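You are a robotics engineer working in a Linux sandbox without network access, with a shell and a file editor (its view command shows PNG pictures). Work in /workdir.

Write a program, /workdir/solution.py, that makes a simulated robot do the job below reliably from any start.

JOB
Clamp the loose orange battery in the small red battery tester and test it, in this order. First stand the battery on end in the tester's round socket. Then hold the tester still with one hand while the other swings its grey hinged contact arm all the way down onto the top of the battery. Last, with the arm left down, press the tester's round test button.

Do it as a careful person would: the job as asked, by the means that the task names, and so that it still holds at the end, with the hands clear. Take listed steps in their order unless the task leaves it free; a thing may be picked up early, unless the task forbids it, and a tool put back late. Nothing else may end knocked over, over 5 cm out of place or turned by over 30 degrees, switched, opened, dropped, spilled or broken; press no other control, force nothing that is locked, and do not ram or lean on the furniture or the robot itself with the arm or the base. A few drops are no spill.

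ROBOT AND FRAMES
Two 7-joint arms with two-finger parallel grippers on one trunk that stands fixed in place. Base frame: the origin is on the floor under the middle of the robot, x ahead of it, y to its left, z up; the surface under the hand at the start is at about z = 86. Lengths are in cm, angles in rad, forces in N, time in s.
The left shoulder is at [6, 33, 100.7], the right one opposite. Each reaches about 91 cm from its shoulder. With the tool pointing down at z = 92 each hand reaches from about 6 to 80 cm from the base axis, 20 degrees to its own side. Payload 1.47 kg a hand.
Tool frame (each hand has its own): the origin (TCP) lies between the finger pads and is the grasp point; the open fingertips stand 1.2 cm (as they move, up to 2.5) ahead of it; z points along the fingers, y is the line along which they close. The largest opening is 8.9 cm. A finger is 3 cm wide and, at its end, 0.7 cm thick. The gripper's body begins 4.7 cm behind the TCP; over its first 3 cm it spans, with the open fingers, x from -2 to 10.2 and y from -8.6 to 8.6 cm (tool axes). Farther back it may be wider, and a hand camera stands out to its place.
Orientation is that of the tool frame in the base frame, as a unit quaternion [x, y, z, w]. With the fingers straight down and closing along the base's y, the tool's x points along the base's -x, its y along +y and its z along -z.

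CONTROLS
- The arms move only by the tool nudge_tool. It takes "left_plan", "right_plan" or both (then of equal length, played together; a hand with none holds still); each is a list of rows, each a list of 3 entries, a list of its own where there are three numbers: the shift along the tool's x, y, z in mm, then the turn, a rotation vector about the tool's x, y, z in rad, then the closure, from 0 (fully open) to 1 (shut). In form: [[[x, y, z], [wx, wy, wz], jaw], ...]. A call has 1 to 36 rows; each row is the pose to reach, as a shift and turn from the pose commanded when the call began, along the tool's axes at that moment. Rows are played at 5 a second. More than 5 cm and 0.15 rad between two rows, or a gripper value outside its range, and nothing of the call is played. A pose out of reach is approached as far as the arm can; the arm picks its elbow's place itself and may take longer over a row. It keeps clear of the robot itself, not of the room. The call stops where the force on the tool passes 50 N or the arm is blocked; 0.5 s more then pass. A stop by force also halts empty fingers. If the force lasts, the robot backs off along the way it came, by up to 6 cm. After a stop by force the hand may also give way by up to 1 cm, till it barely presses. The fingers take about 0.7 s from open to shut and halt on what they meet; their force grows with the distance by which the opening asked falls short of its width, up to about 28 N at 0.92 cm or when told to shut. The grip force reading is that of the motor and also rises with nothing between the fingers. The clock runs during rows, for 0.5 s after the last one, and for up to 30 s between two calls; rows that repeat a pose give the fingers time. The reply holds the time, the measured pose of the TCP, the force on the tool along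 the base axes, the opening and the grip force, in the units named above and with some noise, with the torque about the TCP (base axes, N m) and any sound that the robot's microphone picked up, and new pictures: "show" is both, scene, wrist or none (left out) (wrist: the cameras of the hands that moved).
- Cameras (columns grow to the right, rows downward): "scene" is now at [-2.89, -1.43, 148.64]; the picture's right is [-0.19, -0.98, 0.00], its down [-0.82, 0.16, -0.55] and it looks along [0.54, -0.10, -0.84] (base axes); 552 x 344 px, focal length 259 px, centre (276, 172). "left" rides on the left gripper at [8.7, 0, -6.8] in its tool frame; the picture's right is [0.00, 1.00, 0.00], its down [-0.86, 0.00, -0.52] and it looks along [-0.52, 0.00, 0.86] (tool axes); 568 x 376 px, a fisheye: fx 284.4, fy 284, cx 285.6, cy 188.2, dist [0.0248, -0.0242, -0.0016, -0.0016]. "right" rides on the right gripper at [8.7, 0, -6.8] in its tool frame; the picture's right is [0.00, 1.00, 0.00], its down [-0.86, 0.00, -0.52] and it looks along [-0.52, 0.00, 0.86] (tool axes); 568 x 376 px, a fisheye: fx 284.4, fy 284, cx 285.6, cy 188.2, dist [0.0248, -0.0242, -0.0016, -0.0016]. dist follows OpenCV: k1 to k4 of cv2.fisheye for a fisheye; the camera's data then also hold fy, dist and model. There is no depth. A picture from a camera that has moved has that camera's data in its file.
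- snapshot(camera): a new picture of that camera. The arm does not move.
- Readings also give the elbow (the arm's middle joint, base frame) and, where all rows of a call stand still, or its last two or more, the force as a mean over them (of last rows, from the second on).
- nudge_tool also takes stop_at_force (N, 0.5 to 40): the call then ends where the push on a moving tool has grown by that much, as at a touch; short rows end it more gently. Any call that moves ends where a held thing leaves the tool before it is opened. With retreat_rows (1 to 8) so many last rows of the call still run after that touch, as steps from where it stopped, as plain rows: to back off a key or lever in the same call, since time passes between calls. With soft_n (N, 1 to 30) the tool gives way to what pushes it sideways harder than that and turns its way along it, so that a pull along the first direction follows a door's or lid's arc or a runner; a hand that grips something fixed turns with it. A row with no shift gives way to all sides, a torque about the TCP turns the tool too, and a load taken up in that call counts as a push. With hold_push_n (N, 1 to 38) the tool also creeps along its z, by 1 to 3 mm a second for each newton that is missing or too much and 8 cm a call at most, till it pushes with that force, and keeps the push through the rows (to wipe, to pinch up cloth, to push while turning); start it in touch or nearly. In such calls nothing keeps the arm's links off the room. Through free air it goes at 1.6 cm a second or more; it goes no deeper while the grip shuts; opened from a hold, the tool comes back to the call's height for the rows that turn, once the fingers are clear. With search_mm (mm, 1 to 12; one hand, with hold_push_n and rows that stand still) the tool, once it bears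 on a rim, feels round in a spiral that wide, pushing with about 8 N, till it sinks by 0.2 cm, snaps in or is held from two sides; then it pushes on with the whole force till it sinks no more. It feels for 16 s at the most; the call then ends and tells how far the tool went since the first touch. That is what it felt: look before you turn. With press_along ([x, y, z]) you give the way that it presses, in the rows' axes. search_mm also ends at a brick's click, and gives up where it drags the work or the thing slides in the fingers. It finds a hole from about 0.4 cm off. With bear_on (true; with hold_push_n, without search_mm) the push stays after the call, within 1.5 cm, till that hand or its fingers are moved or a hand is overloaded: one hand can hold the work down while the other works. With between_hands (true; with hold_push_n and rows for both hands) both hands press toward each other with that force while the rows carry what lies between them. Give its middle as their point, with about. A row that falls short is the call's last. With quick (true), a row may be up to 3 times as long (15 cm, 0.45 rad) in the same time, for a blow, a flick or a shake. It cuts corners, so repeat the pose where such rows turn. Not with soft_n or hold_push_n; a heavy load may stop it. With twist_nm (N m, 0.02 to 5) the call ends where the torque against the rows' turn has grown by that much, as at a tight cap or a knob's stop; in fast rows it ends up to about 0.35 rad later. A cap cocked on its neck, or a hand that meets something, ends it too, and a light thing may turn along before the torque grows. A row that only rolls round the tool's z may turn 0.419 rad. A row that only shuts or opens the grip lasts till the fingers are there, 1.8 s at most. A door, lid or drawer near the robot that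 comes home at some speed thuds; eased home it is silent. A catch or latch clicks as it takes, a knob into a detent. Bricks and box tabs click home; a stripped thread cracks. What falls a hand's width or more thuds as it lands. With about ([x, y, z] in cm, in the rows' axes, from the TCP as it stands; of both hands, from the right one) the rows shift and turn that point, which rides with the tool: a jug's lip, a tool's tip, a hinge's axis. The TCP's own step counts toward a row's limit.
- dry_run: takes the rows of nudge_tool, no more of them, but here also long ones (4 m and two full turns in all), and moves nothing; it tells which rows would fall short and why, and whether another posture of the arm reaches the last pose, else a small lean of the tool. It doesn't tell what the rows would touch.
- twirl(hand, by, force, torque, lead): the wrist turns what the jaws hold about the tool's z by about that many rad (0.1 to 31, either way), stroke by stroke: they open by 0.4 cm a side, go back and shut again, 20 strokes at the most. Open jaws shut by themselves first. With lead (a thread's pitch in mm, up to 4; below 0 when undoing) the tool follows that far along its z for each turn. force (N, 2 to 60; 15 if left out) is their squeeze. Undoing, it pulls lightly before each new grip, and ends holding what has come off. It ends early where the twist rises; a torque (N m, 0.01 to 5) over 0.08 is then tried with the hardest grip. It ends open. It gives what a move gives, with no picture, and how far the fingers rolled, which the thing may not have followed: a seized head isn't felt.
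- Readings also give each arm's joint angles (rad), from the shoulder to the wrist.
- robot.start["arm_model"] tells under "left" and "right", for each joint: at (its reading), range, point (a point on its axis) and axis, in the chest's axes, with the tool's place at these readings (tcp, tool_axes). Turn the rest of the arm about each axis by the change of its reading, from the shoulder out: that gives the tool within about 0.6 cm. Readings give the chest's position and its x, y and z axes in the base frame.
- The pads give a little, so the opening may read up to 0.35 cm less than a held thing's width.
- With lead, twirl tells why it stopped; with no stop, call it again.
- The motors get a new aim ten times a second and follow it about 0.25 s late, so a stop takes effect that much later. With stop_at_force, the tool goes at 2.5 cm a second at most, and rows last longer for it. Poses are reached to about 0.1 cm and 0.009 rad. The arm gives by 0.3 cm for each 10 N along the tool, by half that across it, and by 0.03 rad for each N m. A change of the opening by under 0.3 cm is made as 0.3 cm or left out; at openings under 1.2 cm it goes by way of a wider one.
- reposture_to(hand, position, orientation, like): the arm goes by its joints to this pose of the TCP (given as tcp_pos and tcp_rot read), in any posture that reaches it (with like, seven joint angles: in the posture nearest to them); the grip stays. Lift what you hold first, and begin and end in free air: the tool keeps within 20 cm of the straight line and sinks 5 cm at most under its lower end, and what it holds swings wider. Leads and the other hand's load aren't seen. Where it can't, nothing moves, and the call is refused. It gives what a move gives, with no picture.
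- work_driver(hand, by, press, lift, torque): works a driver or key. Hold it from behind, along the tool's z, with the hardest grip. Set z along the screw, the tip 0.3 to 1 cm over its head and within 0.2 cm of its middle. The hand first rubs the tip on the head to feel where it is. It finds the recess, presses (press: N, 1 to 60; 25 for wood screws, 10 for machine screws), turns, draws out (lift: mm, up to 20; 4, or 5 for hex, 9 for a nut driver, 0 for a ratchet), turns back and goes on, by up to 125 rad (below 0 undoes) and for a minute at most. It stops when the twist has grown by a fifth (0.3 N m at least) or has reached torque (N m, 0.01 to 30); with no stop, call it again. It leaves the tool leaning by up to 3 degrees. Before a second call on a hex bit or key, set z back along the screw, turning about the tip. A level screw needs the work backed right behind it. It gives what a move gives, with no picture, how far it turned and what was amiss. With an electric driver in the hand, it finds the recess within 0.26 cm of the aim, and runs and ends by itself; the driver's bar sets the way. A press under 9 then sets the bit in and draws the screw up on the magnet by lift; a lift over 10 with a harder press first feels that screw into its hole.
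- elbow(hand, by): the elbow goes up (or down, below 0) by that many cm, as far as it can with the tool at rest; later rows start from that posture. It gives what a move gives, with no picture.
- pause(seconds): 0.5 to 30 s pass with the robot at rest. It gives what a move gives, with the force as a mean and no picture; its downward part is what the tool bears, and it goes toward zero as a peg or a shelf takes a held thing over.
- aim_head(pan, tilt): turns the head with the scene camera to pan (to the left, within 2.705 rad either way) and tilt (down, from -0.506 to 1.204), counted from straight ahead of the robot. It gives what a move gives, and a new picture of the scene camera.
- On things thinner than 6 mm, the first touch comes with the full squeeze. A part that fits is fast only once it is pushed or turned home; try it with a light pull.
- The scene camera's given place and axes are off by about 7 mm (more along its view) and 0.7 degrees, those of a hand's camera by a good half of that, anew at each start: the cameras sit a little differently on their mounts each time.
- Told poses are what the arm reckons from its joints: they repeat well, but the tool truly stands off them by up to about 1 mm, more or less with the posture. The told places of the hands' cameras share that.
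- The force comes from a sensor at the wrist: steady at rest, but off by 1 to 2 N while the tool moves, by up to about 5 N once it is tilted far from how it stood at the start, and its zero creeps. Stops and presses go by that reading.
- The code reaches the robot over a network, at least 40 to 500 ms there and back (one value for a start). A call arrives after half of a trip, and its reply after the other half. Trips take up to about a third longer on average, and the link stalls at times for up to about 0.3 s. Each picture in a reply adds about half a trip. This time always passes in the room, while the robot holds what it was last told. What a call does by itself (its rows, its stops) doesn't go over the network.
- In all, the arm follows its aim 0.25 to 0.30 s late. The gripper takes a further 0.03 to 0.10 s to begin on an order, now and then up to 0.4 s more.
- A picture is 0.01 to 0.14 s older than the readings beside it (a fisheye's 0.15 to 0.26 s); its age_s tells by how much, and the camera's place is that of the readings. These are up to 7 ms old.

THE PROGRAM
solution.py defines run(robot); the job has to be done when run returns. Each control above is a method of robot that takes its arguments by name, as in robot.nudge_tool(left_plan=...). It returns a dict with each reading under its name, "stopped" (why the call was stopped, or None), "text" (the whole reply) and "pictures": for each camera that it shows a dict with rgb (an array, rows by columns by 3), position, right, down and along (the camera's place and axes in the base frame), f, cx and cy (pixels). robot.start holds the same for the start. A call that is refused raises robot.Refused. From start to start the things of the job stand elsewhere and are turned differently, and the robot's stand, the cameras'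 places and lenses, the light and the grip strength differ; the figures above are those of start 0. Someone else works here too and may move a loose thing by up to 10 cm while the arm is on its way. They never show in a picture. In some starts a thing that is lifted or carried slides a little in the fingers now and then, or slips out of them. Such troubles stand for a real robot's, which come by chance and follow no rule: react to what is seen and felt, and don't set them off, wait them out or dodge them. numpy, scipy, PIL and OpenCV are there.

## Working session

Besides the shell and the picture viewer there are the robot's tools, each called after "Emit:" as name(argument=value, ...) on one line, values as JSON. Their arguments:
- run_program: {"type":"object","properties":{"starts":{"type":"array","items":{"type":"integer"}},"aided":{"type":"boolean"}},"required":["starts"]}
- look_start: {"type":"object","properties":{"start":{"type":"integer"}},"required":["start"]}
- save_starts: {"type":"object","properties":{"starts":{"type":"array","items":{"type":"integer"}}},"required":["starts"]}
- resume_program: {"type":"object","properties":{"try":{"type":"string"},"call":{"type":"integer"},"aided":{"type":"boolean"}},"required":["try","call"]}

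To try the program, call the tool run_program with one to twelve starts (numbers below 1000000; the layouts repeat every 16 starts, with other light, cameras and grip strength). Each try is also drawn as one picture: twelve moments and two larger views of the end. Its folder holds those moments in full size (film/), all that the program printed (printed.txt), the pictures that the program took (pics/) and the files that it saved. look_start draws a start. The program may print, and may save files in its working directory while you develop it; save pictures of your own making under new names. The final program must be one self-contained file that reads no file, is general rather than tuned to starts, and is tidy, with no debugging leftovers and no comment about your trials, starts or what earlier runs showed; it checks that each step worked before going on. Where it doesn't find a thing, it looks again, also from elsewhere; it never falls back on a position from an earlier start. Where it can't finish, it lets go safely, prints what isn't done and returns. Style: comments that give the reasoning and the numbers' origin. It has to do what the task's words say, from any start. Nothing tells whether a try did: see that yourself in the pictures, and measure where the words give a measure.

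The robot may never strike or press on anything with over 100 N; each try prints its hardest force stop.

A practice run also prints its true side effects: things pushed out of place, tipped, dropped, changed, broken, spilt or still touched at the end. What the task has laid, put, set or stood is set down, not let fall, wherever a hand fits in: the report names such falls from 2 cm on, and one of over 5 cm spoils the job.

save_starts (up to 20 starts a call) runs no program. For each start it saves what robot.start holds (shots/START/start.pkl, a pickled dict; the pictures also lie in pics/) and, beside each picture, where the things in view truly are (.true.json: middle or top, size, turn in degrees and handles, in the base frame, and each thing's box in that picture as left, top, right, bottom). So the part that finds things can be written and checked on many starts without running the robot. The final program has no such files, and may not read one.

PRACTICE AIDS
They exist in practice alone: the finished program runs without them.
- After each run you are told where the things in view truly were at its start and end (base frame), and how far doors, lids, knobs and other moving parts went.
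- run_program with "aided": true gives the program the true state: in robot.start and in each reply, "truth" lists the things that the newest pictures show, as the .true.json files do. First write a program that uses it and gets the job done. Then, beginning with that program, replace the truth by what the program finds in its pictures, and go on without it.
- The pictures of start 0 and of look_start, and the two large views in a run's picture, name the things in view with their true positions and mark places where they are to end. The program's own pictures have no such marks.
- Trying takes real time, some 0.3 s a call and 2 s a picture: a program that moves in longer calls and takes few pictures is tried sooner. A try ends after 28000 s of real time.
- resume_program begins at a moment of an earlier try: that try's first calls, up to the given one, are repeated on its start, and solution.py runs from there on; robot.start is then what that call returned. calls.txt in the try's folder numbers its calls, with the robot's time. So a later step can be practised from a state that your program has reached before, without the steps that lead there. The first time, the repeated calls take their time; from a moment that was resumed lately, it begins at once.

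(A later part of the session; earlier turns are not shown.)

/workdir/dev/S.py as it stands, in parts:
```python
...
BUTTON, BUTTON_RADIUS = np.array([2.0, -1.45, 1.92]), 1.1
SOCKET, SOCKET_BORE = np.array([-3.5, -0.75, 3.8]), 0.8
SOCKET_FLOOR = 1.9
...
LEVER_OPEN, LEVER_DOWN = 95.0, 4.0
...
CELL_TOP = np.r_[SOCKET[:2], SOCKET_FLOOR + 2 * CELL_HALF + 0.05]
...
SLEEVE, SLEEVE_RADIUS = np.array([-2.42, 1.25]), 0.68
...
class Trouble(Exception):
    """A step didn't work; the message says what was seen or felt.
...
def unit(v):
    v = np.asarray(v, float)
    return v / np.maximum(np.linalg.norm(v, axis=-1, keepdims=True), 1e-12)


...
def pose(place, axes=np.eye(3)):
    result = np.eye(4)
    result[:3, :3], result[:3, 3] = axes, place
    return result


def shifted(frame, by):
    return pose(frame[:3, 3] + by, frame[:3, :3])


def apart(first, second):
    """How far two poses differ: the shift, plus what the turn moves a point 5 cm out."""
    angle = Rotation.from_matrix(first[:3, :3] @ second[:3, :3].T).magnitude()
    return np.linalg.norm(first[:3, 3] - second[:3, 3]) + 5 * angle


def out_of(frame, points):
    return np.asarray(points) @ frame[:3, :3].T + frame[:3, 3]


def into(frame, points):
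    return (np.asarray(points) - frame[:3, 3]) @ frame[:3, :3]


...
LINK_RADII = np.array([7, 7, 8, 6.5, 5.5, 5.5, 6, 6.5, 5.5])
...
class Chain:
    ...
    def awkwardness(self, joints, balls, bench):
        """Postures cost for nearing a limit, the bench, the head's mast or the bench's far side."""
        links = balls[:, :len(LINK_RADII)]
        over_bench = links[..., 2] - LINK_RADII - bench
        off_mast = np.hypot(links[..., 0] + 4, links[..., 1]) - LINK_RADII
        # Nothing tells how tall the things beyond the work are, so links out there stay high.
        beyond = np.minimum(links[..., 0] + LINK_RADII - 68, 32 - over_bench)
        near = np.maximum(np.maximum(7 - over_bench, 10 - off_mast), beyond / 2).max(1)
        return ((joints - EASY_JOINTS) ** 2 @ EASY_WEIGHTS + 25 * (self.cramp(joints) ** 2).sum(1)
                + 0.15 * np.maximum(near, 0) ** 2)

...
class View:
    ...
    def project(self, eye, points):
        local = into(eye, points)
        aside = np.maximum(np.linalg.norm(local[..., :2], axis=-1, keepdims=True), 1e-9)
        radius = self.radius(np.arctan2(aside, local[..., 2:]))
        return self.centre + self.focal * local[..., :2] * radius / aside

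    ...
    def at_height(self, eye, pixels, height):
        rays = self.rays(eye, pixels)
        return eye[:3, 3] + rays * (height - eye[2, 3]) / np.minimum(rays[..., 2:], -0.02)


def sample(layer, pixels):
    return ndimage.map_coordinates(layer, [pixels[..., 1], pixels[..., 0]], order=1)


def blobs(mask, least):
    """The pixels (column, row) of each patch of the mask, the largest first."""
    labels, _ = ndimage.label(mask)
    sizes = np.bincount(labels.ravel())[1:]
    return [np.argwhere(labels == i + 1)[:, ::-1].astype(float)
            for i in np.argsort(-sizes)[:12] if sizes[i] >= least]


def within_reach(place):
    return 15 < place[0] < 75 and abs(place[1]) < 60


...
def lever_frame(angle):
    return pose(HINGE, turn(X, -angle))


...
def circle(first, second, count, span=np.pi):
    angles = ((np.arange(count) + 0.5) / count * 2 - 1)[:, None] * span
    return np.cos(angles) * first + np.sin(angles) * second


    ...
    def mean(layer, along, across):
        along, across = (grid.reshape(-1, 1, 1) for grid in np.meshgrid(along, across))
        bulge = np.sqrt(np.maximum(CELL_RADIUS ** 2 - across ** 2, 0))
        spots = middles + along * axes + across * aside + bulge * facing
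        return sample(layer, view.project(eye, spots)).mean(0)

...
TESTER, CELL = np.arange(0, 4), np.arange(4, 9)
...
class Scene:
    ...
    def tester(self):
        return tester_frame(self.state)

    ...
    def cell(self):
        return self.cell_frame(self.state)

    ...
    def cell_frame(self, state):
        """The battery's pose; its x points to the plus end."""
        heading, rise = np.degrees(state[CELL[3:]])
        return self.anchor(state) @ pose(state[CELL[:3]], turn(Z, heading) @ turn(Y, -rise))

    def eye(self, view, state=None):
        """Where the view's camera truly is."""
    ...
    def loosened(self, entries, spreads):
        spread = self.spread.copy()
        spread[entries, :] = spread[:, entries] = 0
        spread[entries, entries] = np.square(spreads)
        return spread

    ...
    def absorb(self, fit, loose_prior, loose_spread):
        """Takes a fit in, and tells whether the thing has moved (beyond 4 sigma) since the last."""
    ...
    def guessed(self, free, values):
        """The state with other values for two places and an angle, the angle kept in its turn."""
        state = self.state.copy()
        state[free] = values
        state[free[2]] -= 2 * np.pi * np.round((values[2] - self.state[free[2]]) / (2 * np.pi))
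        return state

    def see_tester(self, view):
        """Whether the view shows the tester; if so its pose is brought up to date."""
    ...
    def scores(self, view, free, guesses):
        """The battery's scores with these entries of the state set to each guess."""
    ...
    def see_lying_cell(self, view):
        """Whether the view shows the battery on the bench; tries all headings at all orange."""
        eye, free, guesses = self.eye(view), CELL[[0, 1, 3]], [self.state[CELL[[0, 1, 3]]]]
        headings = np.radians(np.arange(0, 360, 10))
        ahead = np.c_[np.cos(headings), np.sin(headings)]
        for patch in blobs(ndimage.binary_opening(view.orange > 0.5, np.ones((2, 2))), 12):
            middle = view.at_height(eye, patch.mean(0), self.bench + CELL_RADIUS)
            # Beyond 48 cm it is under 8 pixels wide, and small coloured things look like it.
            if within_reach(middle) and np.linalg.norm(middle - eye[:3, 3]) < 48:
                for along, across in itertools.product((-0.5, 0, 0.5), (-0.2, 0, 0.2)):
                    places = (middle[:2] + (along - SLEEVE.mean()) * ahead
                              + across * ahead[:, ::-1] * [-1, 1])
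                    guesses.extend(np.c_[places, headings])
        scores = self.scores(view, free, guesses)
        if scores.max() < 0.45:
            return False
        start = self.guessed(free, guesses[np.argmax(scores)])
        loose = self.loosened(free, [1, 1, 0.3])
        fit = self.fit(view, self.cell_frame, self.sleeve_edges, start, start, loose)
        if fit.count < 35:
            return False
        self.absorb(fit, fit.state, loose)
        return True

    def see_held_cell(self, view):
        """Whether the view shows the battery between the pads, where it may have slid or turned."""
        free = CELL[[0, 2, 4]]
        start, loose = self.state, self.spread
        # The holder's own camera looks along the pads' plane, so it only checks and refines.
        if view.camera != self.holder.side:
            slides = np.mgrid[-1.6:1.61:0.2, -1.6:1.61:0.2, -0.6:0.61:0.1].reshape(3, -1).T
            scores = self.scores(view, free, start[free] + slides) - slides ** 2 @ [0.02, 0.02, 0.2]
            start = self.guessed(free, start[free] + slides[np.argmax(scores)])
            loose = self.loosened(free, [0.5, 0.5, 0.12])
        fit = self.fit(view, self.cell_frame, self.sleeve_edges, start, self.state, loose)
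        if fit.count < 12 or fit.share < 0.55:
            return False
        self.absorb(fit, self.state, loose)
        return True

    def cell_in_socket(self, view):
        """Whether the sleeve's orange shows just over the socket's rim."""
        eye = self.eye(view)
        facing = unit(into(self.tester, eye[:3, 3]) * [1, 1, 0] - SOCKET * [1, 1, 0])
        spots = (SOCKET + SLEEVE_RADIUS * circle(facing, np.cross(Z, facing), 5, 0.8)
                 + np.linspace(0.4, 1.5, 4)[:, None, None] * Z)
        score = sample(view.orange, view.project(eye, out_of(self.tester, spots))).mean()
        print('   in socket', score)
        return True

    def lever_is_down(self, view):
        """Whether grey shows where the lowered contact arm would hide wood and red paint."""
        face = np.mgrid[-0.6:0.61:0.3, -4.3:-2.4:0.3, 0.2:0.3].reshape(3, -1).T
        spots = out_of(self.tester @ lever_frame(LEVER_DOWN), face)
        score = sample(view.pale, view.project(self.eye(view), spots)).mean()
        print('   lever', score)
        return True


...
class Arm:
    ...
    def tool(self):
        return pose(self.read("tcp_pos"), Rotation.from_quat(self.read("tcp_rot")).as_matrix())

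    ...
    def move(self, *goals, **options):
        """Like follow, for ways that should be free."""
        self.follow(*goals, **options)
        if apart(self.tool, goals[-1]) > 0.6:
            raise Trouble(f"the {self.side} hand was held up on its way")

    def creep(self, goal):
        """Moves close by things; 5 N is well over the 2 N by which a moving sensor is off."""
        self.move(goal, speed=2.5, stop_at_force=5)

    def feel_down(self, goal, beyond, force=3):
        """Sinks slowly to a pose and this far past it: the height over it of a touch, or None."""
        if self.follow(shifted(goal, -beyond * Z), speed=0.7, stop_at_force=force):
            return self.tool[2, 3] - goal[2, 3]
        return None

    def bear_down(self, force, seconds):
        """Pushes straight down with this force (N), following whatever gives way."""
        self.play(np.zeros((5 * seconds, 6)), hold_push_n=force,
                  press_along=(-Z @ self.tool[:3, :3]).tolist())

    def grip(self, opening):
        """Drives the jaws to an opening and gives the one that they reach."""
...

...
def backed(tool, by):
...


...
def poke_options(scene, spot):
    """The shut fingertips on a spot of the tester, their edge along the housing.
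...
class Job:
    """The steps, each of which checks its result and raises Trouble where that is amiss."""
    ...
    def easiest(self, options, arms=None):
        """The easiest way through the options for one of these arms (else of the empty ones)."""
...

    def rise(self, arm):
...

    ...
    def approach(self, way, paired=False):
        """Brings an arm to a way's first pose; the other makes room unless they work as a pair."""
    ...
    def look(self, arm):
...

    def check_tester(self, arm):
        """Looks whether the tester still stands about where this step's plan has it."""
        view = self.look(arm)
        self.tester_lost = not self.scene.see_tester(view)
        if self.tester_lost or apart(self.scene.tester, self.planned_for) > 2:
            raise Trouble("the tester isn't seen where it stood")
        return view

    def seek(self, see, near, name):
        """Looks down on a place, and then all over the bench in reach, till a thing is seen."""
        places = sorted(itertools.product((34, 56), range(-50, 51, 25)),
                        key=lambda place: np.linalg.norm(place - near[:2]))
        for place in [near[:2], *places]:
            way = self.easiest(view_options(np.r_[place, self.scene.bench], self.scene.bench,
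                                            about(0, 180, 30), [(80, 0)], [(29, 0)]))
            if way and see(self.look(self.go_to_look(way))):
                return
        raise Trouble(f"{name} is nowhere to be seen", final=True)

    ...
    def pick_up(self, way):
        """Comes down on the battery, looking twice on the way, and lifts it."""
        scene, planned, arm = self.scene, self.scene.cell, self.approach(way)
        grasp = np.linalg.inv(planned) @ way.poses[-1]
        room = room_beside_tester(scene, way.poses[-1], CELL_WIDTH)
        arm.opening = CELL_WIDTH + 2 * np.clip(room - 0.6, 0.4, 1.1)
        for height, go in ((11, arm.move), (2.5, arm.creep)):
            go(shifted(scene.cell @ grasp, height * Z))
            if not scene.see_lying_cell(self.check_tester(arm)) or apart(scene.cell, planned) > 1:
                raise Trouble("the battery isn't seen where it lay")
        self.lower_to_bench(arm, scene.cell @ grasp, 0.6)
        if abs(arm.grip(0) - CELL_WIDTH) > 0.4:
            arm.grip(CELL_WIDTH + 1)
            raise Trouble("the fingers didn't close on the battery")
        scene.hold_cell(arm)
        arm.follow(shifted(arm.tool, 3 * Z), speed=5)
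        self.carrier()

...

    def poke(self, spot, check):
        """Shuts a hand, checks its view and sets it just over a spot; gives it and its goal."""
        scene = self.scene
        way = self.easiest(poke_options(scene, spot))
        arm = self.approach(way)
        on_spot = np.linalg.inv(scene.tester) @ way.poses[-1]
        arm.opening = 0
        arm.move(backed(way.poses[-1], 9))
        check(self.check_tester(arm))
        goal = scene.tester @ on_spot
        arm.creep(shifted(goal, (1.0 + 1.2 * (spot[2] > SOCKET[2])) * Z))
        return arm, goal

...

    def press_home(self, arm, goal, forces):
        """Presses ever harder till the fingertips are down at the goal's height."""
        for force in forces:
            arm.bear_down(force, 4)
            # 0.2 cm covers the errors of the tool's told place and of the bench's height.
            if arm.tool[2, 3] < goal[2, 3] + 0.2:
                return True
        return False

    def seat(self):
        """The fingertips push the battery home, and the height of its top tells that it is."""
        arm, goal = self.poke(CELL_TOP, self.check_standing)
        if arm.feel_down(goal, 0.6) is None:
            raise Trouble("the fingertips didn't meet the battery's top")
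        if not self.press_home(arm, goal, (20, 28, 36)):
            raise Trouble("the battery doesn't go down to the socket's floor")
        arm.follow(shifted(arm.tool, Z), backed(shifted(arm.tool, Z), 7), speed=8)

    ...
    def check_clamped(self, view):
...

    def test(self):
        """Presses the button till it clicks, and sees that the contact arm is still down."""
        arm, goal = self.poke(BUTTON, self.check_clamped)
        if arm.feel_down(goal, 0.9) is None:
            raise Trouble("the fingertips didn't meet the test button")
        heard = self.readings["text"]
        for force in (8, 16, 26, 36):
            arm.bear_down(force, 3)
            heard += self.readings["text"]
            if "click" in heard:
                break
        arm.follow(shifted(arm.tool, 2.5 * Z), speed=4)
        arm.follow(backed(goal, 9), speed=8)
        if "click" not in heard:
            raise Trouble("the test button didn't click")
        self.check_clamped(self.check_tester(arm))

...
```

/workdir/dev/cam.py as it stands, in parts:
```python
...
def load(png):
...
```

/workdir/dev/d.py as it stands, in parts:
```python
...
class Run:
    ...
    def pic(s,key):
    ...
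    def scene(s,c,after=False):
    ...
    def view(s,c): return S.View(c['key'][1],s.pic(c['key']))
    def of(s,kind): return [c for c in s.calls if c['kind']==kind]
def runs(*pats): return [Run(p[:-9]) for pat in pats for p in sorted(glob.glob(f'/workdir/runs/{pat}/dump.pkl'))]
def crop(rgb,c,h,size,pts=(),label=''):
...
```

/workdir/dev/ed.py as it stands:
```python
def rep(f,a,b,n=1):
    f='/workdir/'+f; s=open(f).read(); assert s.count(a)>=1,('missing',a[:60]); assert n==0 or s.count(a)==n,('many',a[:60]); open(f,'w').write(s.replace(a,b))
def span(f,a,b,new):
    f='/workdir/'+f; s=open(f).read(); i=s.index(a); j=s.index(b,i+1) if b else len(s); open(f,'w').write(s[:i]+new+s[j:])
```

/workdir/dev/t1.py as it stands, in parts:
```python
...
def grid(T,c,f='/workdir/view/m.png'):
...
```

View /workdir/view/m.png

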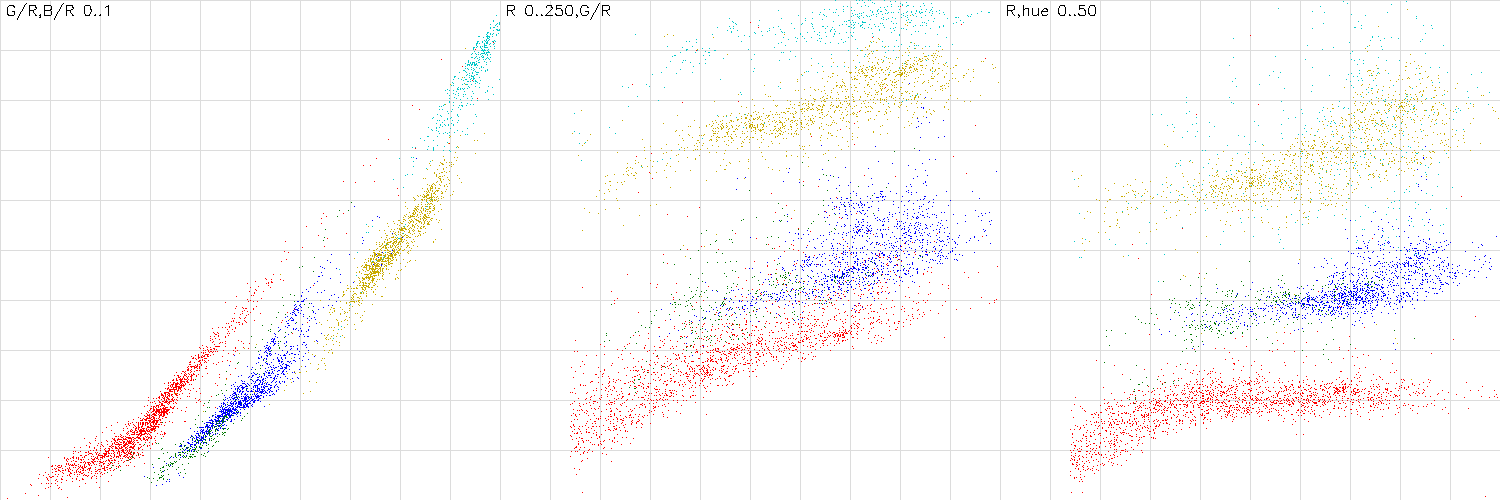

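```bash
cd /workdir/dev && cat > t7.py <<'E'
from d import *
import itertools
from scipy import ndimage
R=S.ramp
def masks(p):
    rgb=cv2.GaussianBlur(np.asarray(p['rgb'],np.float32),(0,0),.6); red,green,blue=rgb.transpose(2,0,1)
    hue,vivid,value=cv2.cvtColor(rgb/255,cv2.COLOR_RGB2HSV).transpose(2,0,1); hue=(hue+180)%360-180
    lit=R(np.maximum(value,1.6*value*vivid),.17,.23)
    return [R(hue-4*value,11,15)*R(hue,34,29)*lit*R(vivid+.25*value,.77,.9)*R(green/(red+1)-.2*value,.52,.44),
            R(hue-4*value,11,15)*R(hue,34,29)*lit*R(vivid+.25*value,.65,.8)*R(green/(red+1)-.25*value,.52,.44),
            R(hue-4*value,11,15)*R(hue-10*value,25,21)*lit*R(vivid,.45,.62)*R(green/(red+1)-.25*value,.52,.44),
            R(hue-4*value,11,15)*R(hue-10*value,24,20)*lit*R(vivid,.45,.62),
            R(hue-6*value,11,15)*R(hue-10*value,24,20)*lit*R(vivid,.48,.66)]
rows=[];held=[]
for r in runs('015*','017*'):
    for c in r.of('see_lying_cell'):
        sc=r.scene(c,True); v=r.view(c); e=sc.eye(v); free=S.CELL[[0,1,3]]; row=[]
        px=v.project(e,sc.cell[:3,3]); vis=10<px[0]<558 and 10<px[1]<366
        for m in masks(r.pic(c['key'])):
            v.orange=m; g=[sc.state[free]]; H=np.radians(np.arange(0,360,10)); A=np.c_[np.cos(H),np.sin(H)]
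            for patch in S.blobs(ndimage.binary_opening(m>.5,np.ones((2,2))),12):
                mid=v.at_height(e,patch.mean(0),sc.bench+.71)
                if S.within_reach(mid) and np.linalg.norm(mid-e[:3,3])<48:
                    for al,ac in itertools.product((-.5,0,.5),(-.2,0,.2)): g.extend(np.c_[mid[:2]+(al-S.SLEEVE.mean())*A+ac*A[:,::-1]*[-1,1],H])
            g=np.array(g); s=sc.scores(v,free,g); near=np.linalg.norm(g[:,:2]-g[0,:2],axis=1)<3; near1=near.copy(); near1[0]=0
            row+= [s[near1].max() if vis and near1.any() else (0 if vis else np.nan), s[~near].max() if (~near).any() else 0]
        rows.append(row)
        if row[0]<.6 or max(row[1::2])>.4: print(r.name[9:],c['key'],np.round(row,2))
    for c in r.of('see_held_cell'):
        if c['holder'][0]==c['key'][1] or not c['ok']: continue
        sc=r.scene(c,True); v=r.view(c); row=[]
        for m in masks(r.pic(c['key'])):
            v.orange=m; row.append(sc.scores(v,S.CELL,[sc.state[S.CELL]])[0])
        held.append(row)
rows=np.array(rows); print('true',np.nanpercentile(rows[:,::2],[5,10,25,50],axis=0)); print('false',np.percentile(rows[:,1::2],[50,90,100],axis=0)); print('held',np.percentile(held,[0,10,50],axis=0))
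E
python t7.py
```

```text
4 (21, 'right') [0.94 0.26 0.95 0.48 0.95 0.51 0.95 0.58 0.94 0.56]
4 (32, 'right') [0.99 0.29 1.   0.35 1.   0.36 1.   0.45 1.   0.42]
5 (10, 'left') [ nan 0.37  nan 0.56  nan 0.59  nan 0.66  nan 0.62]
5 (21, 'right') [0.   0.37 0.   0.61 0.   0.62 0.   0.71 0.   0.66]
5 (27, 'left') [0.47 0.18 0.89 0.23 0.89 0.3  0.96 0.29 0.91 0.29]
5 (36, 'right') [1.   0.21 1.   0.44 1.   0.45 0.99 0.2  1.   0.2 ]
6 (4, 'left') [0.47 0.26 0.78 0.23 0.79 0.26 0.8  0.28 0.77 0.24]
6 (13, 'left') [0.47 0.21 0.76 0.27 0.78 0.29 0.8  0.28 0.74 0.25]
6 (21, 'left') [0.51 0.24 0.77 0.31 0.78 0.3  0.77 0.26 0.72 0.27]
6 (29, 'left') [0.51 0.25 0.76 0.22 0.77 0.27 0.79 0.26 0.74 0.25]
6 (37, 'left') [0.5  0.21 0.77 0.31 0.77 0.26 0.81 0.25 0.76 0.26]
6 (45, 'left') [0.49 0.24 0.75 0.29 0.77 0.28 0.8  0.24 0.75 0.26]
6 (53, 'left') [0.49 0.24 0.77 0.25 0.78 0.23 0.8  0.25 0.75 0.25]
6 (61, 'left') [0.48 0.24 0.78 0.25 0.79 0.26 0.8  0.23 0.78 0.26]
6 (69, 'left') [0.48 0.22 0.76 0.23 0.78 0.26 0.78 0.24 0.74 0.25]
6 (77, 'left') [0.51 0.24 0.76 0.27 0.76 0.29 0.79 0.28 0.74 0.25]
6 (85, 'left') [0.56 0.21 0.79 0.24 0.78 0.25 0.79 0.24 0.75 0.24]
6 (93, 'left') [0.53 0.24 0.75 0.27 0.77 0.27 0.79 0.27 0.76 0.26]
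7 (10, 'left') [ nan 0.25  nan 0.44  nan 0.45  nan 0.5   nan 0.46]
7 (21, 'right') [ nan 0.28  nan 0.52  nan 0.52  nan 0.27  nan 0.2 ]
7 (36, 'right') [0.87 0.23 0.83 0.35 0.88 0.34 0.27 0.46 0.55 0.38]
10 (0, 'left') [0.86 0.41 0.94 0.62 0.94 0.62 0.94 0.61 0.89 0.6 ]
10 (0, 'right') [0.   0.   0.   0.27 0.   0.28 0.   0.27 0.   0.24]
10 (21, 'right') [0.69 0.   0.88 0.32 0.88 0.41 0.89 0.45 0.86 0.37]
10 (33, 'right') [0.97 0.45 1.   0.4  1.   0.45 1.   0.45 0.99 0.38]
10 (36, 'right') [0.9  0.27 0.92 0.28 0.95 0.27 0.97 0.45 0.95 0.4 ]
11 (0, 'right') [0 0 0 0 0 0 0 0 0 0]
11 (10, 'left') [0.57 0.16 0.71 0.44 0.7  0.47 0.69 0.6  0.68 0.58]
11 (21, 'right') [0.26 0.   0.37 0.   0.37 0.28 0.38 0.38 0.37 0.3 ]
11 (33, 'left') [1.   0.18 1.   0.28 1.   0.34 1.   0.45 1.   0.34]
12 (0, 'right') [0.   0.18 0.   0.27 0.   0.28 0.   0.28 0.   0.3 ]
12 (10, 'left') [ nan 0.32  nan 0.49  nan 0.49  nan 0.51  nan 0.48]
12 (21, 'right') [ nan 0.18  nan 0.43  nan 0.46  nan 0.52  nan 0.49]
13 (0, 'right') [0.   0.27 0.   0.29 0.   0.3  0.   0.33 0.   0.32]
13 (10, 'left') [0.89 0.33 0.93 0.38 0.93 0.38 0.93 0.48 0.92 0.43]
13 (21, 'right') [0.   0.3  0.   0.57 0.25 0.55 0.29 0.55 0.24 0.59]
13 (25, 'left') [0.9  0.32 0.99 0.41 0.99 0.35 1.   0.26 1.   0.34]
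14 (0, 'left') [0.87 0.45 0.94 0.59 0.95 0.59 0.95 0.58 0.96 0.58]
14 (10, 'left') [0.32 0.19 0.35 0.3  0.36 0.36 0.32 0.35 0.37 0.27]
14 (21, 'right') [0.   0.24 0.   0.33 0.   0.33 0.   0.27 0.   0.27]
6 (0, 'right') [0.   0.   0.   0.   0.   0.   0.   0.53 0.   0.43]
6 (4, 'left') [0.47 0.24 0.75 0.26 0.77 0.26 0.79 0.25 0.75 0.24]
6 (10, 'left') [0.89 0.21 0.94 0.36 0.94 0.4  0.97 0.46 0.95 0.44]
6 (21, 'right') [0.48 0.31 0.55 0.43 0.55 0.43 0.57 0.54 0.55 0.51]
6 (25, 'left') [0.93 0.31 1.   0.41 1.   0.41 1.   0.25 1.   0.36]
8 (0, 'right') [0.   0.   0.   0.3  0.   0.31 0.   0.35 0.   0.26]
8 (10, 'left') [ nan 0.19  nan 0.3   nan 0.37  nan 0.49  nan 0.39]
8 (21, 'right') [ nan 0.    nan 0.35  nan 0.41  nan 0.49  nan 0.42]
8 (36, 'right') [0.96 0.2  0.96 0.39 0.99 0.41 1.   0.44 0.99 0.41]
8 (62, 'right') [0.96 0.2  0.95 0.3  0.97 0.32 0.97 0.41 0.95 0.34]
9 (0, 'right') [0.78 0.43 0.41 0.45 0.43 0.44 0.   0.35 0.19 0.34]
9 (10, 'left') [0.46 0.16 0.55 0.2  0.46 0.23 0.41 0.36 0.4  0.3 ]
9 (21, 'right') [0.33 0.22 0.44 0.34 0.43 0.36 0.45 0.47 0.38 0.44]
9 (25, 'left') [0.93 0.29 0.99 0.51 0.99 0.54 1.   0.48 1.   0.47]
9 (32, 'right') [0.96 0.43 0.99 0.37 0.99 0.37 1.   0.38 0.99 0.31]
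true [[0.   0.   0.   0.   0.  ]
 [0.32 0.37 0.37 0.29 0.37]
 [0.52 0.78 0.78 0.79 0.75]
 [0.9  0.95 0.96 0.96 0.95]]
false [[0.22 0.28 0.28 0.31 0.28]
 [0.32 0.44 0.45 0.5  0.45]
 [0.45 0.62 0.62 0.71 0.66]]
held [[0.12 0.2  0.22 0.24 0.18]
 [0.17 0.26 0.29 0.3  0.24]
 [0.67 0.7  0.7  0.71 0.67]]
```

```bash
cd /workdir/dev && cat > t8.py <<'E'
from d import *
T=[]
for r in runs('015*','017*'):
    cs=[c for c in r.of('see_held_cell') if c['holder'][0]!=c['key'][1]]
    for c in cs[1:2]:
        sc=r.scene(c,True); v=r.view(c); e=sc.eye(v); m=sc.cell[:3,3]-S.Z; px=v.project(e,m); d=np.linalg.norm(e[:3,3]-m)
        s=sc.scores(v,S.CELL,[sc.state[S.CELL]])[0]
        a=crop(r.pic(c['key'])['rgb'],px,3.2*284/d,190,label=f"{r.name[9:]} {s:.2f}"); b=crop(np.uint8(np.dstack([v.orange,v.pale*.5,v.red*.5])*255),px,3.2*284/d,190)
        T.append(np.hstack([a,b]))
grid(T,4)
E
python t8.py
```

```text
(no output)
```

View /workdir/view/m.png

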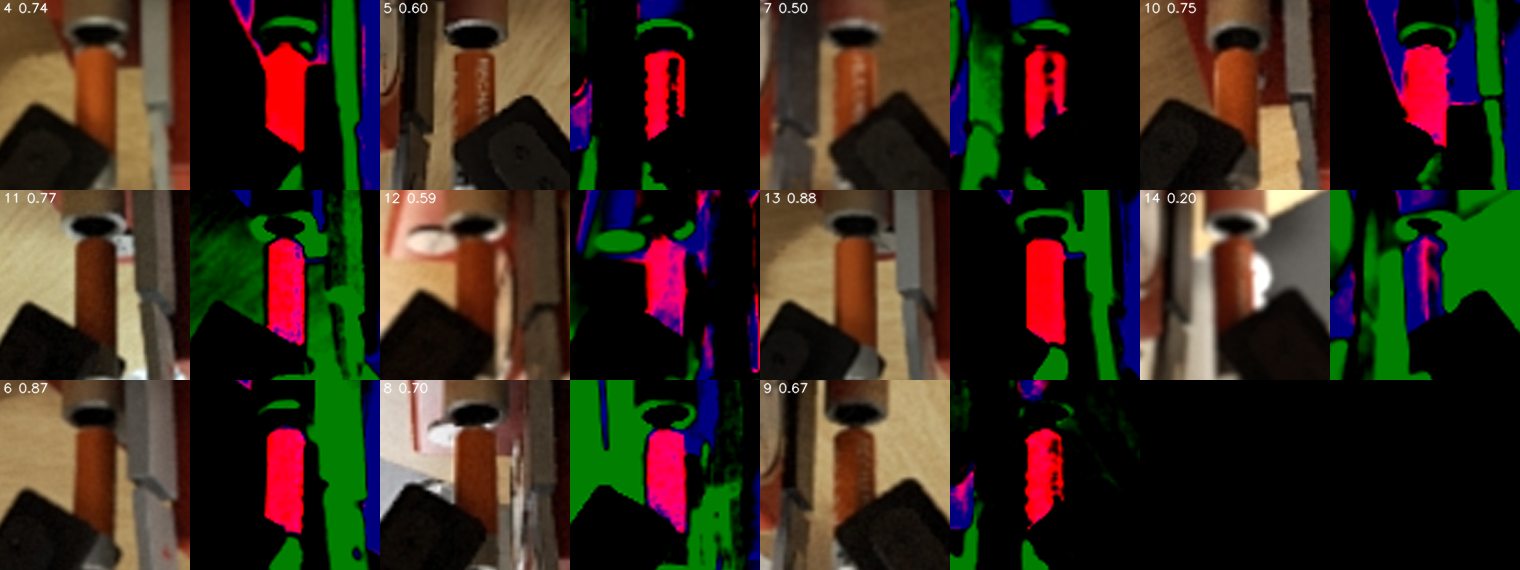

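```bash
cd /workdir/dev && python - <<'E'
from ed import *
V='src/30_vision.py'; J='src/50_job.py'
span(V,"    def see_held_cell(self, view):",None,'''    def see_held_cell(self, view):
        """Whether the view shows the battery between the pads, where it may have slid or turned."""
        free = CELL[[0, 2, 4]]
        starts, loose = [self.state], self.spread
        # The holder's own camera looks along the pads' plane, so it only checks and refines.
        if view.camera != self.holder.side:
            # A millimetre and two degrees of creep are always possible; more is searched for.
            self.spread[free, free] += np.square([0.1, 0.1, 0.03])
            loose = self.loosened(free, [0.5, 0.5, 0.12])
            slides = np.mgrid[-1.6:1.61:0.2, -1.6:1.61:0.2, -0.6:0.61:0.1].reshape(3, -1).T
            guesses = self.state[free] + slides
            scores = self.scores(view, free, guesses) - slides ** 2 @ [0.02, 0.02, 0.2]
            starts.append(self.guessed(free, guesses[np.argmax(scores)]))
        fit = max((self.fit(view, self.cell_frame, self.sleeve_edges, start, self.state, loose)
                   for start in starts), key=lambda fit: fit.share * fit.count)
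        if fit.count < 12 or fit.share < 0.55:
            return False
        self.absorb(fit, self.state, loose)
        return True

    def cell_in_socket(self, view):
        """Whether the sleeve's orange shows just over the socket's rim."""
        eye = self.eye(view)
        facing = unit(into(self.tester, eye[:3, 3]) * [1, 1, 0] - SOCKET * [1, 1, 0])
        spots = (SOCKET + SLEEVE_RADIUS * circle(facing, np.cross(Z, facing), 5, 0.8)
                 + np.linspace(0.4, 1.5, 4)[:, None, None] * Z)
        return sample(view.orange, view.project(eye, out_of(self.tester, spots))).mean() > 0.4

    def lever_is_down(self, view):
        """Whether grey shows where the lowered contact arm would hide wood and red paint."""
        face = np.mgrid[-0.6:0.61:0.3, -4.3:-2.4:0.3, 0.2:0.3].reshape(3, -1).T
        spots = out_of(self.tester @ lever_frame(LEVER_DOWN), face)
        return sample(view.pale, view.project(self.eye(view), spots)).mean() > 0.5
''')
rep(V,'''        scores = self.scores(view, free, guesses)
        if scores.max() < 0.45:
            return False
        start = self.guessed(free, guesses[np.argmax(scores)])
''','''        scores = self.scores(view, free, guesses)
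        start = self.guessed(free, guesses[np.argmax(scores)])
        # The fringes of red things on wood score under half. Where the battery is expected,
        # less will do, since sheen, shade or a finger may take much of its colour.
        if scores.max() < (0.3 if apart(self.cell_frame(start), self.cell) < 1 else 0.5):
            return False
''')
rep('src/00_head.py',"np.array([-3.5, -0.75, 3.8])","np.array([-3.5, -0.77, 3.8])")
rep(J,'''            if not scene.see_lying_cell(self.check_tester(arm)) or apart(scene.cell, planned) > 1:
''','''            view = self.check_tester(arm, needed=False)
            if not scene.see_lying_cell(view) or apart(scene.cell, planned) > 1:
''')
span(J,"    def check_tester(self, arm):","    def seek(",'''    def check_tester(self, arm, needed=True):
        """Looks whether the tester still stands about where this step's plan has it."""
        view = self.look(arm)
        self.tester_lost = not self.scene.see_tester(view) and needed
        if self.tester_lost or apart(self.scene.tester, self.planned_for) > 2:
            raise Trouble("the tester isn't seen where it stood")
        return view

''')
span(J,"    def poke(self, spot, check):","    def press_home(",'''    def aim_at(self, spot):
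        """Points a shut hand at a spot of the tester: the arm, its view and its touching pose."""
        scene = self.scene
        way = self.easiest(poke_options(scene, spot))
        arm = self.approach(way)
        on_spot = np.linalg.inv(scene.tester) @ way.poses[-1]
        arm.opening = 0
        arm.move(backed(way.poses[-1], 9))
        view = self.check_tester(arm)
        return arm, view, scene.tester @ on_spot

''')
rep(J,'''        arm, goal = self.poke(CELL_TOP, self.check_standing)
        if arm.feel_down(goal, 0.6) is None:
            raise Trouble("the fingertips didn't meet the battery's top")
''','''        arm, view, goal = self.aim_at(CELL_TOP)
        arm.creep(shifted(goal, (SOCKET[2] - SOCKET_FLOOR + 0.3) * Z))
        if arm.feel_down(goal, 0.6) is None:
            raise Trouble("the fingertips didn't meet the battery's top",
                          back_to=None if self.scene.cell_in_socket(view) else Job.fetch)
''')
rep(J,'''        arm, goal = self.poke(BUTTON, self.check_clamped)
''','''        arm, view, goal = self.aim_at(BUTTON)
        self.check_clamped(view)
        arm.creep(shifted(goal, Z))
''')
E
./build.sh dev/S.py src/50_job.py; cat > t9.py <<'E'
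from d import *
T=[]
def lev(sc,v,ang=4):
    face = np.mgrid[-0.6:0.61:0.3, -4.3:-2.4:0.3, 0.2:0.3].reshape(3, -1).T
    px=v.project(sc.eye(v),S.out_of(sc.tester@S.lever_frame(ang),face)); return S.sample(v.pale,px).mean(),px
for r in runs('015*','017*'):
    for c in r.of('cell_in_socket')+r.of('lever_is_down')[-1:]:
        sc=r.scene(c,True); v=r.view(c); e=sc.eye(v); m=S.out_of(sc.tester,S.CELL_TOP); d=np.linalg.norm(e[:3,3]-m)
        s,px=lev(sc,v); u,pu=lev(sc,v,95)
        T.append(crop(r.pic(c['key'])['rgb'],v.project(e,m),7*284/d,230,np.r_[px[::4],pu[::4]],label=f"{r.name[9:]} {c['kind'][:4]} {s:.2f} {u:.2f}"))
grid(T,6)
E
python t9.py
```

```text
(no output)
```

View /workdir/view/m.png

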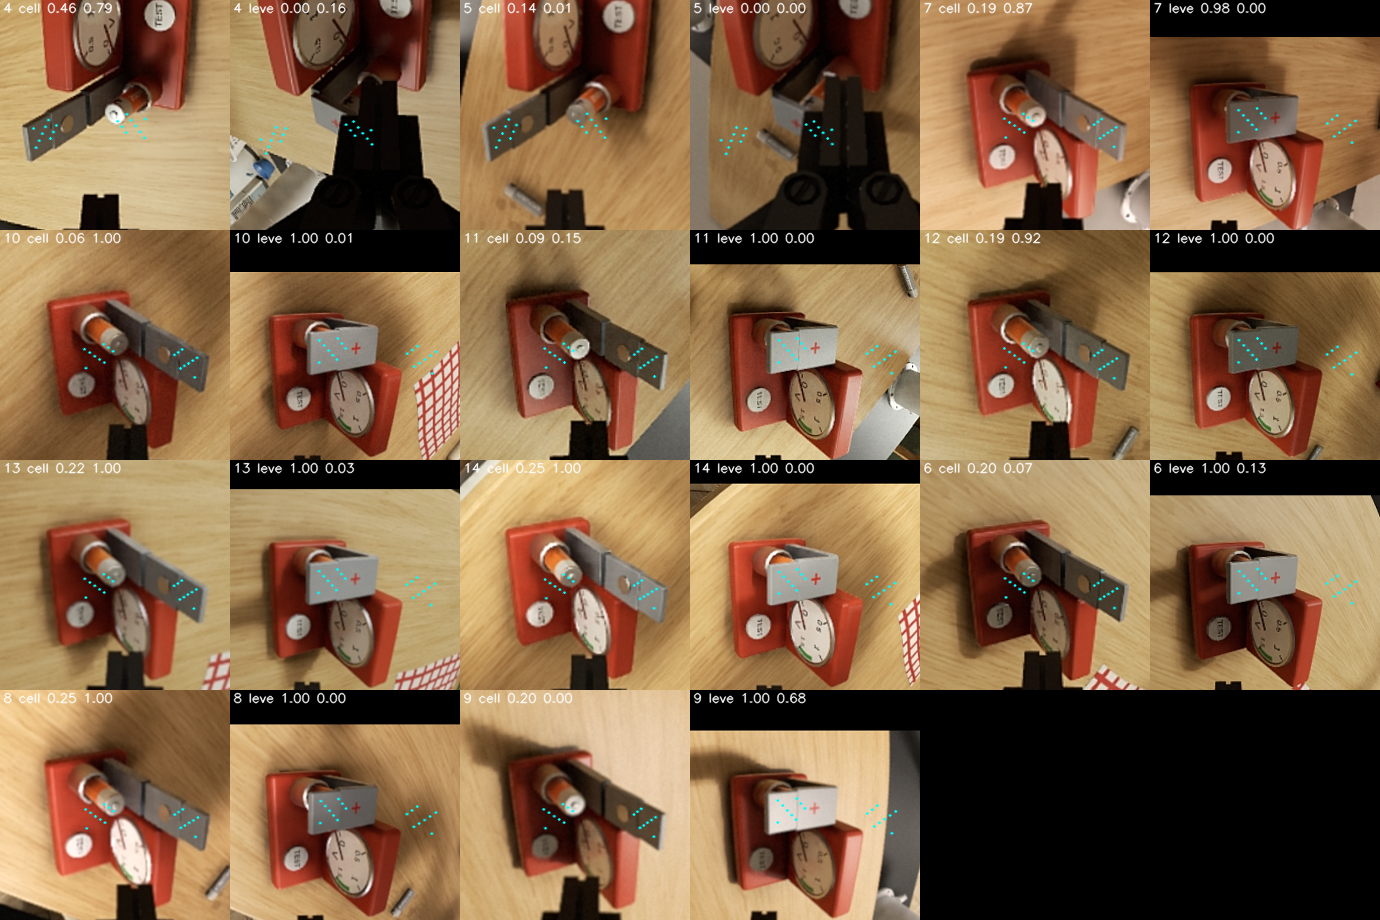

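```bash
cd /workdir/dev && python - <<'E'
from ed import *
V='src/30_vision.py'; J='src/50_job.py'
span(V,"    def lever_is_down(self, view):",None,'''    def lever_is_down(self, view):
        """Whether the contact arm hides the red plate and orange sleeve that lie under it."""
        face = np.mgrid[-0.6:0.61:0.3, -4.3:-2.4:0.3, 0.2:0.3].reshape(3, -1).T
        pixels = view.project(self.eye(view), out_of(self.tester @ lever_frame(LEVER_DOWN), face))
        return sample(view.lit - np.maximum(view.red, view.orange), pixels).mean() > 0.7
''')
rep('src/20_kin.py','''        """Postures cost for nearing a limit, the bench, the head's mast or the bench's far side."""''','''        """Postures cost for nearing a limit, the bench, the head's mast or the bench's far sides."""''')
rep('src/20_kin.py',"np.minimum(links[..., 0] + LINK_RADII - 68, 32 - over_bench)","np.minimum(np.abs(links[..., :2]).max(-1) + LINK_RADII - 68, 32 - over_bench)")
span(J,"    def press_home(","    def seat(",'''    def press_home(self, arm, goal, forces):
        """Presses ever harder, and tells whether the fingertips came down to the goal's height."""
        for force in forces:
            arm.bear_down(force, 4)
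            # The tool's told place and the bench's seen height are each off by about 0.1 cm.
            if arm.tool[2, 3] < goal[2, 3] + 0.2:
                break
        return arm.tool[2, 3] < goal[2, 3] + 0.4

''')
E
./build.sh dev/S.py src/50_job.py; cat > t9.py <<'E'
from d import *
def lev(sc,v,ang=4):
    face = np.mgrid[-0.6:0.61:0.3, -4.3:-2.4:0.3, 0.2:0.3].reshape(3, -1).T
    px=v.project(sc.eye(v),S.out_of(sc.tester@S.lever_frame(ang),face)); return round(float(S.sample(v.lit-np.maximum(v.red,v.orange),px).mean()),2)
import sys
for r in runs(*sys.argv[1:]):
    print(r.name,[lev(r.scene(c,True),r.view(c)) for c in r.of('cell_in_socket')+r.of('lever_is_down')])
E
python t9.py '017*'
cat > faults.py <<'E'
# ---- development only: forced faults, chosen by the layout
_run1 = run
def run(robot):
    s = robot.start; k = FAULTS[int(abs(s['left_tcp_pos'][0]) * 100 + .5) % len(FAULTS)]; print('fault', k); n = {'n': 0}
    def first():
        n['n'] += 1; return n['n'] == 1
    if k == 'hoist':
        p0 = Job.plan_pinch; Job.plan_pinch = lambda self: None if first() else p0(self)
    if k == 'cellmoved':
        p0 = Job.plan_pinch
        def pp(self):
            if first(): self.scene.state[CELL] += [3, 7 * np.sign(self.scene.state[5] - self.scene.state[1]), 0, 0.4, 0]
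            return p0(self)
        Job.plan_pinch = pp
    if k == 'testermoved':
        p0 = Job.pick_up
        def pu(self, way):
            p0(self, way)
            if first(): self.scene.state[TESTER] += [-3, 6, 0, 0.3]
        Job.pick_up = pu
    if k == 'relay':
        p0 = Job.measure_held
        def mh(self):
            if first(): raise Trouble('forced', back_to=Job.fetch)
            p0(self)
        Job.measure_held = mh
    if k == 'drophigh':
        p0 = Job.plan_insertion
        def pi(self, arm, tool):
            if self.scene.holder and first(): self.rise(arm); arm.grip(2.5); arm.grip(0)
            return p0(self, arm, tool)
        Job.plan_insertion = pi
    if k == 'dropover':
        p0 = Job.measure_held
        def mh(self):
            if first(): self.scene.holder.grip(2.5); self.scene.holder.grip(0)
            p0(self)
        Job.measure_held = mh
    _run1(robot)
E
(echo "FAULTS = ['hoist','cellmoved','testermoved','relay','drophigh','dropover']"; cat faults.py) > /tmp/f.py; ./build.sh solution.py src/50_job.py dev/trace.py /tmp/f.py
python - <<'E'
import pickle,glob
F=['hoist','cellmoved','testermoved','relay','drophigh','dropover']
for i in range(16):
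    s=pickle.load(open(glob.glob(f'/workdir/shots/{i}/start.pkl')[0],'rb')); print(i,F[int(abs(s['left_tcp_pos'][0])*100+.5)%6],end='; ')
E
```

```text
017_start10 [0.17, 1.0, 1.0]
017_start11 [0.27, 1.0, 1.0]
017_start12 [0.26, 1.0, 1.0]
017_start13 [0.3, 1.0, 1.0]
017_start14 [0.33, 1.0, 1.0]
017_start6 [0.37, 1.0, 1.0]
017_start8 [0.28, 1.0, 1.0]
017_start9 [0.29, 1.0, 1.0]
0 cellmoved; 1 hoist; 2 relay; 3 drophigh; 4 hoist; 5 cellmoved; 6 dropover; 7 hoist; 8 testermoved; 9 testermoved; 10 dropover; 11 dropover; 12 dropover; 13 drophigh; 14 relay; 15 cellmoved; 
```

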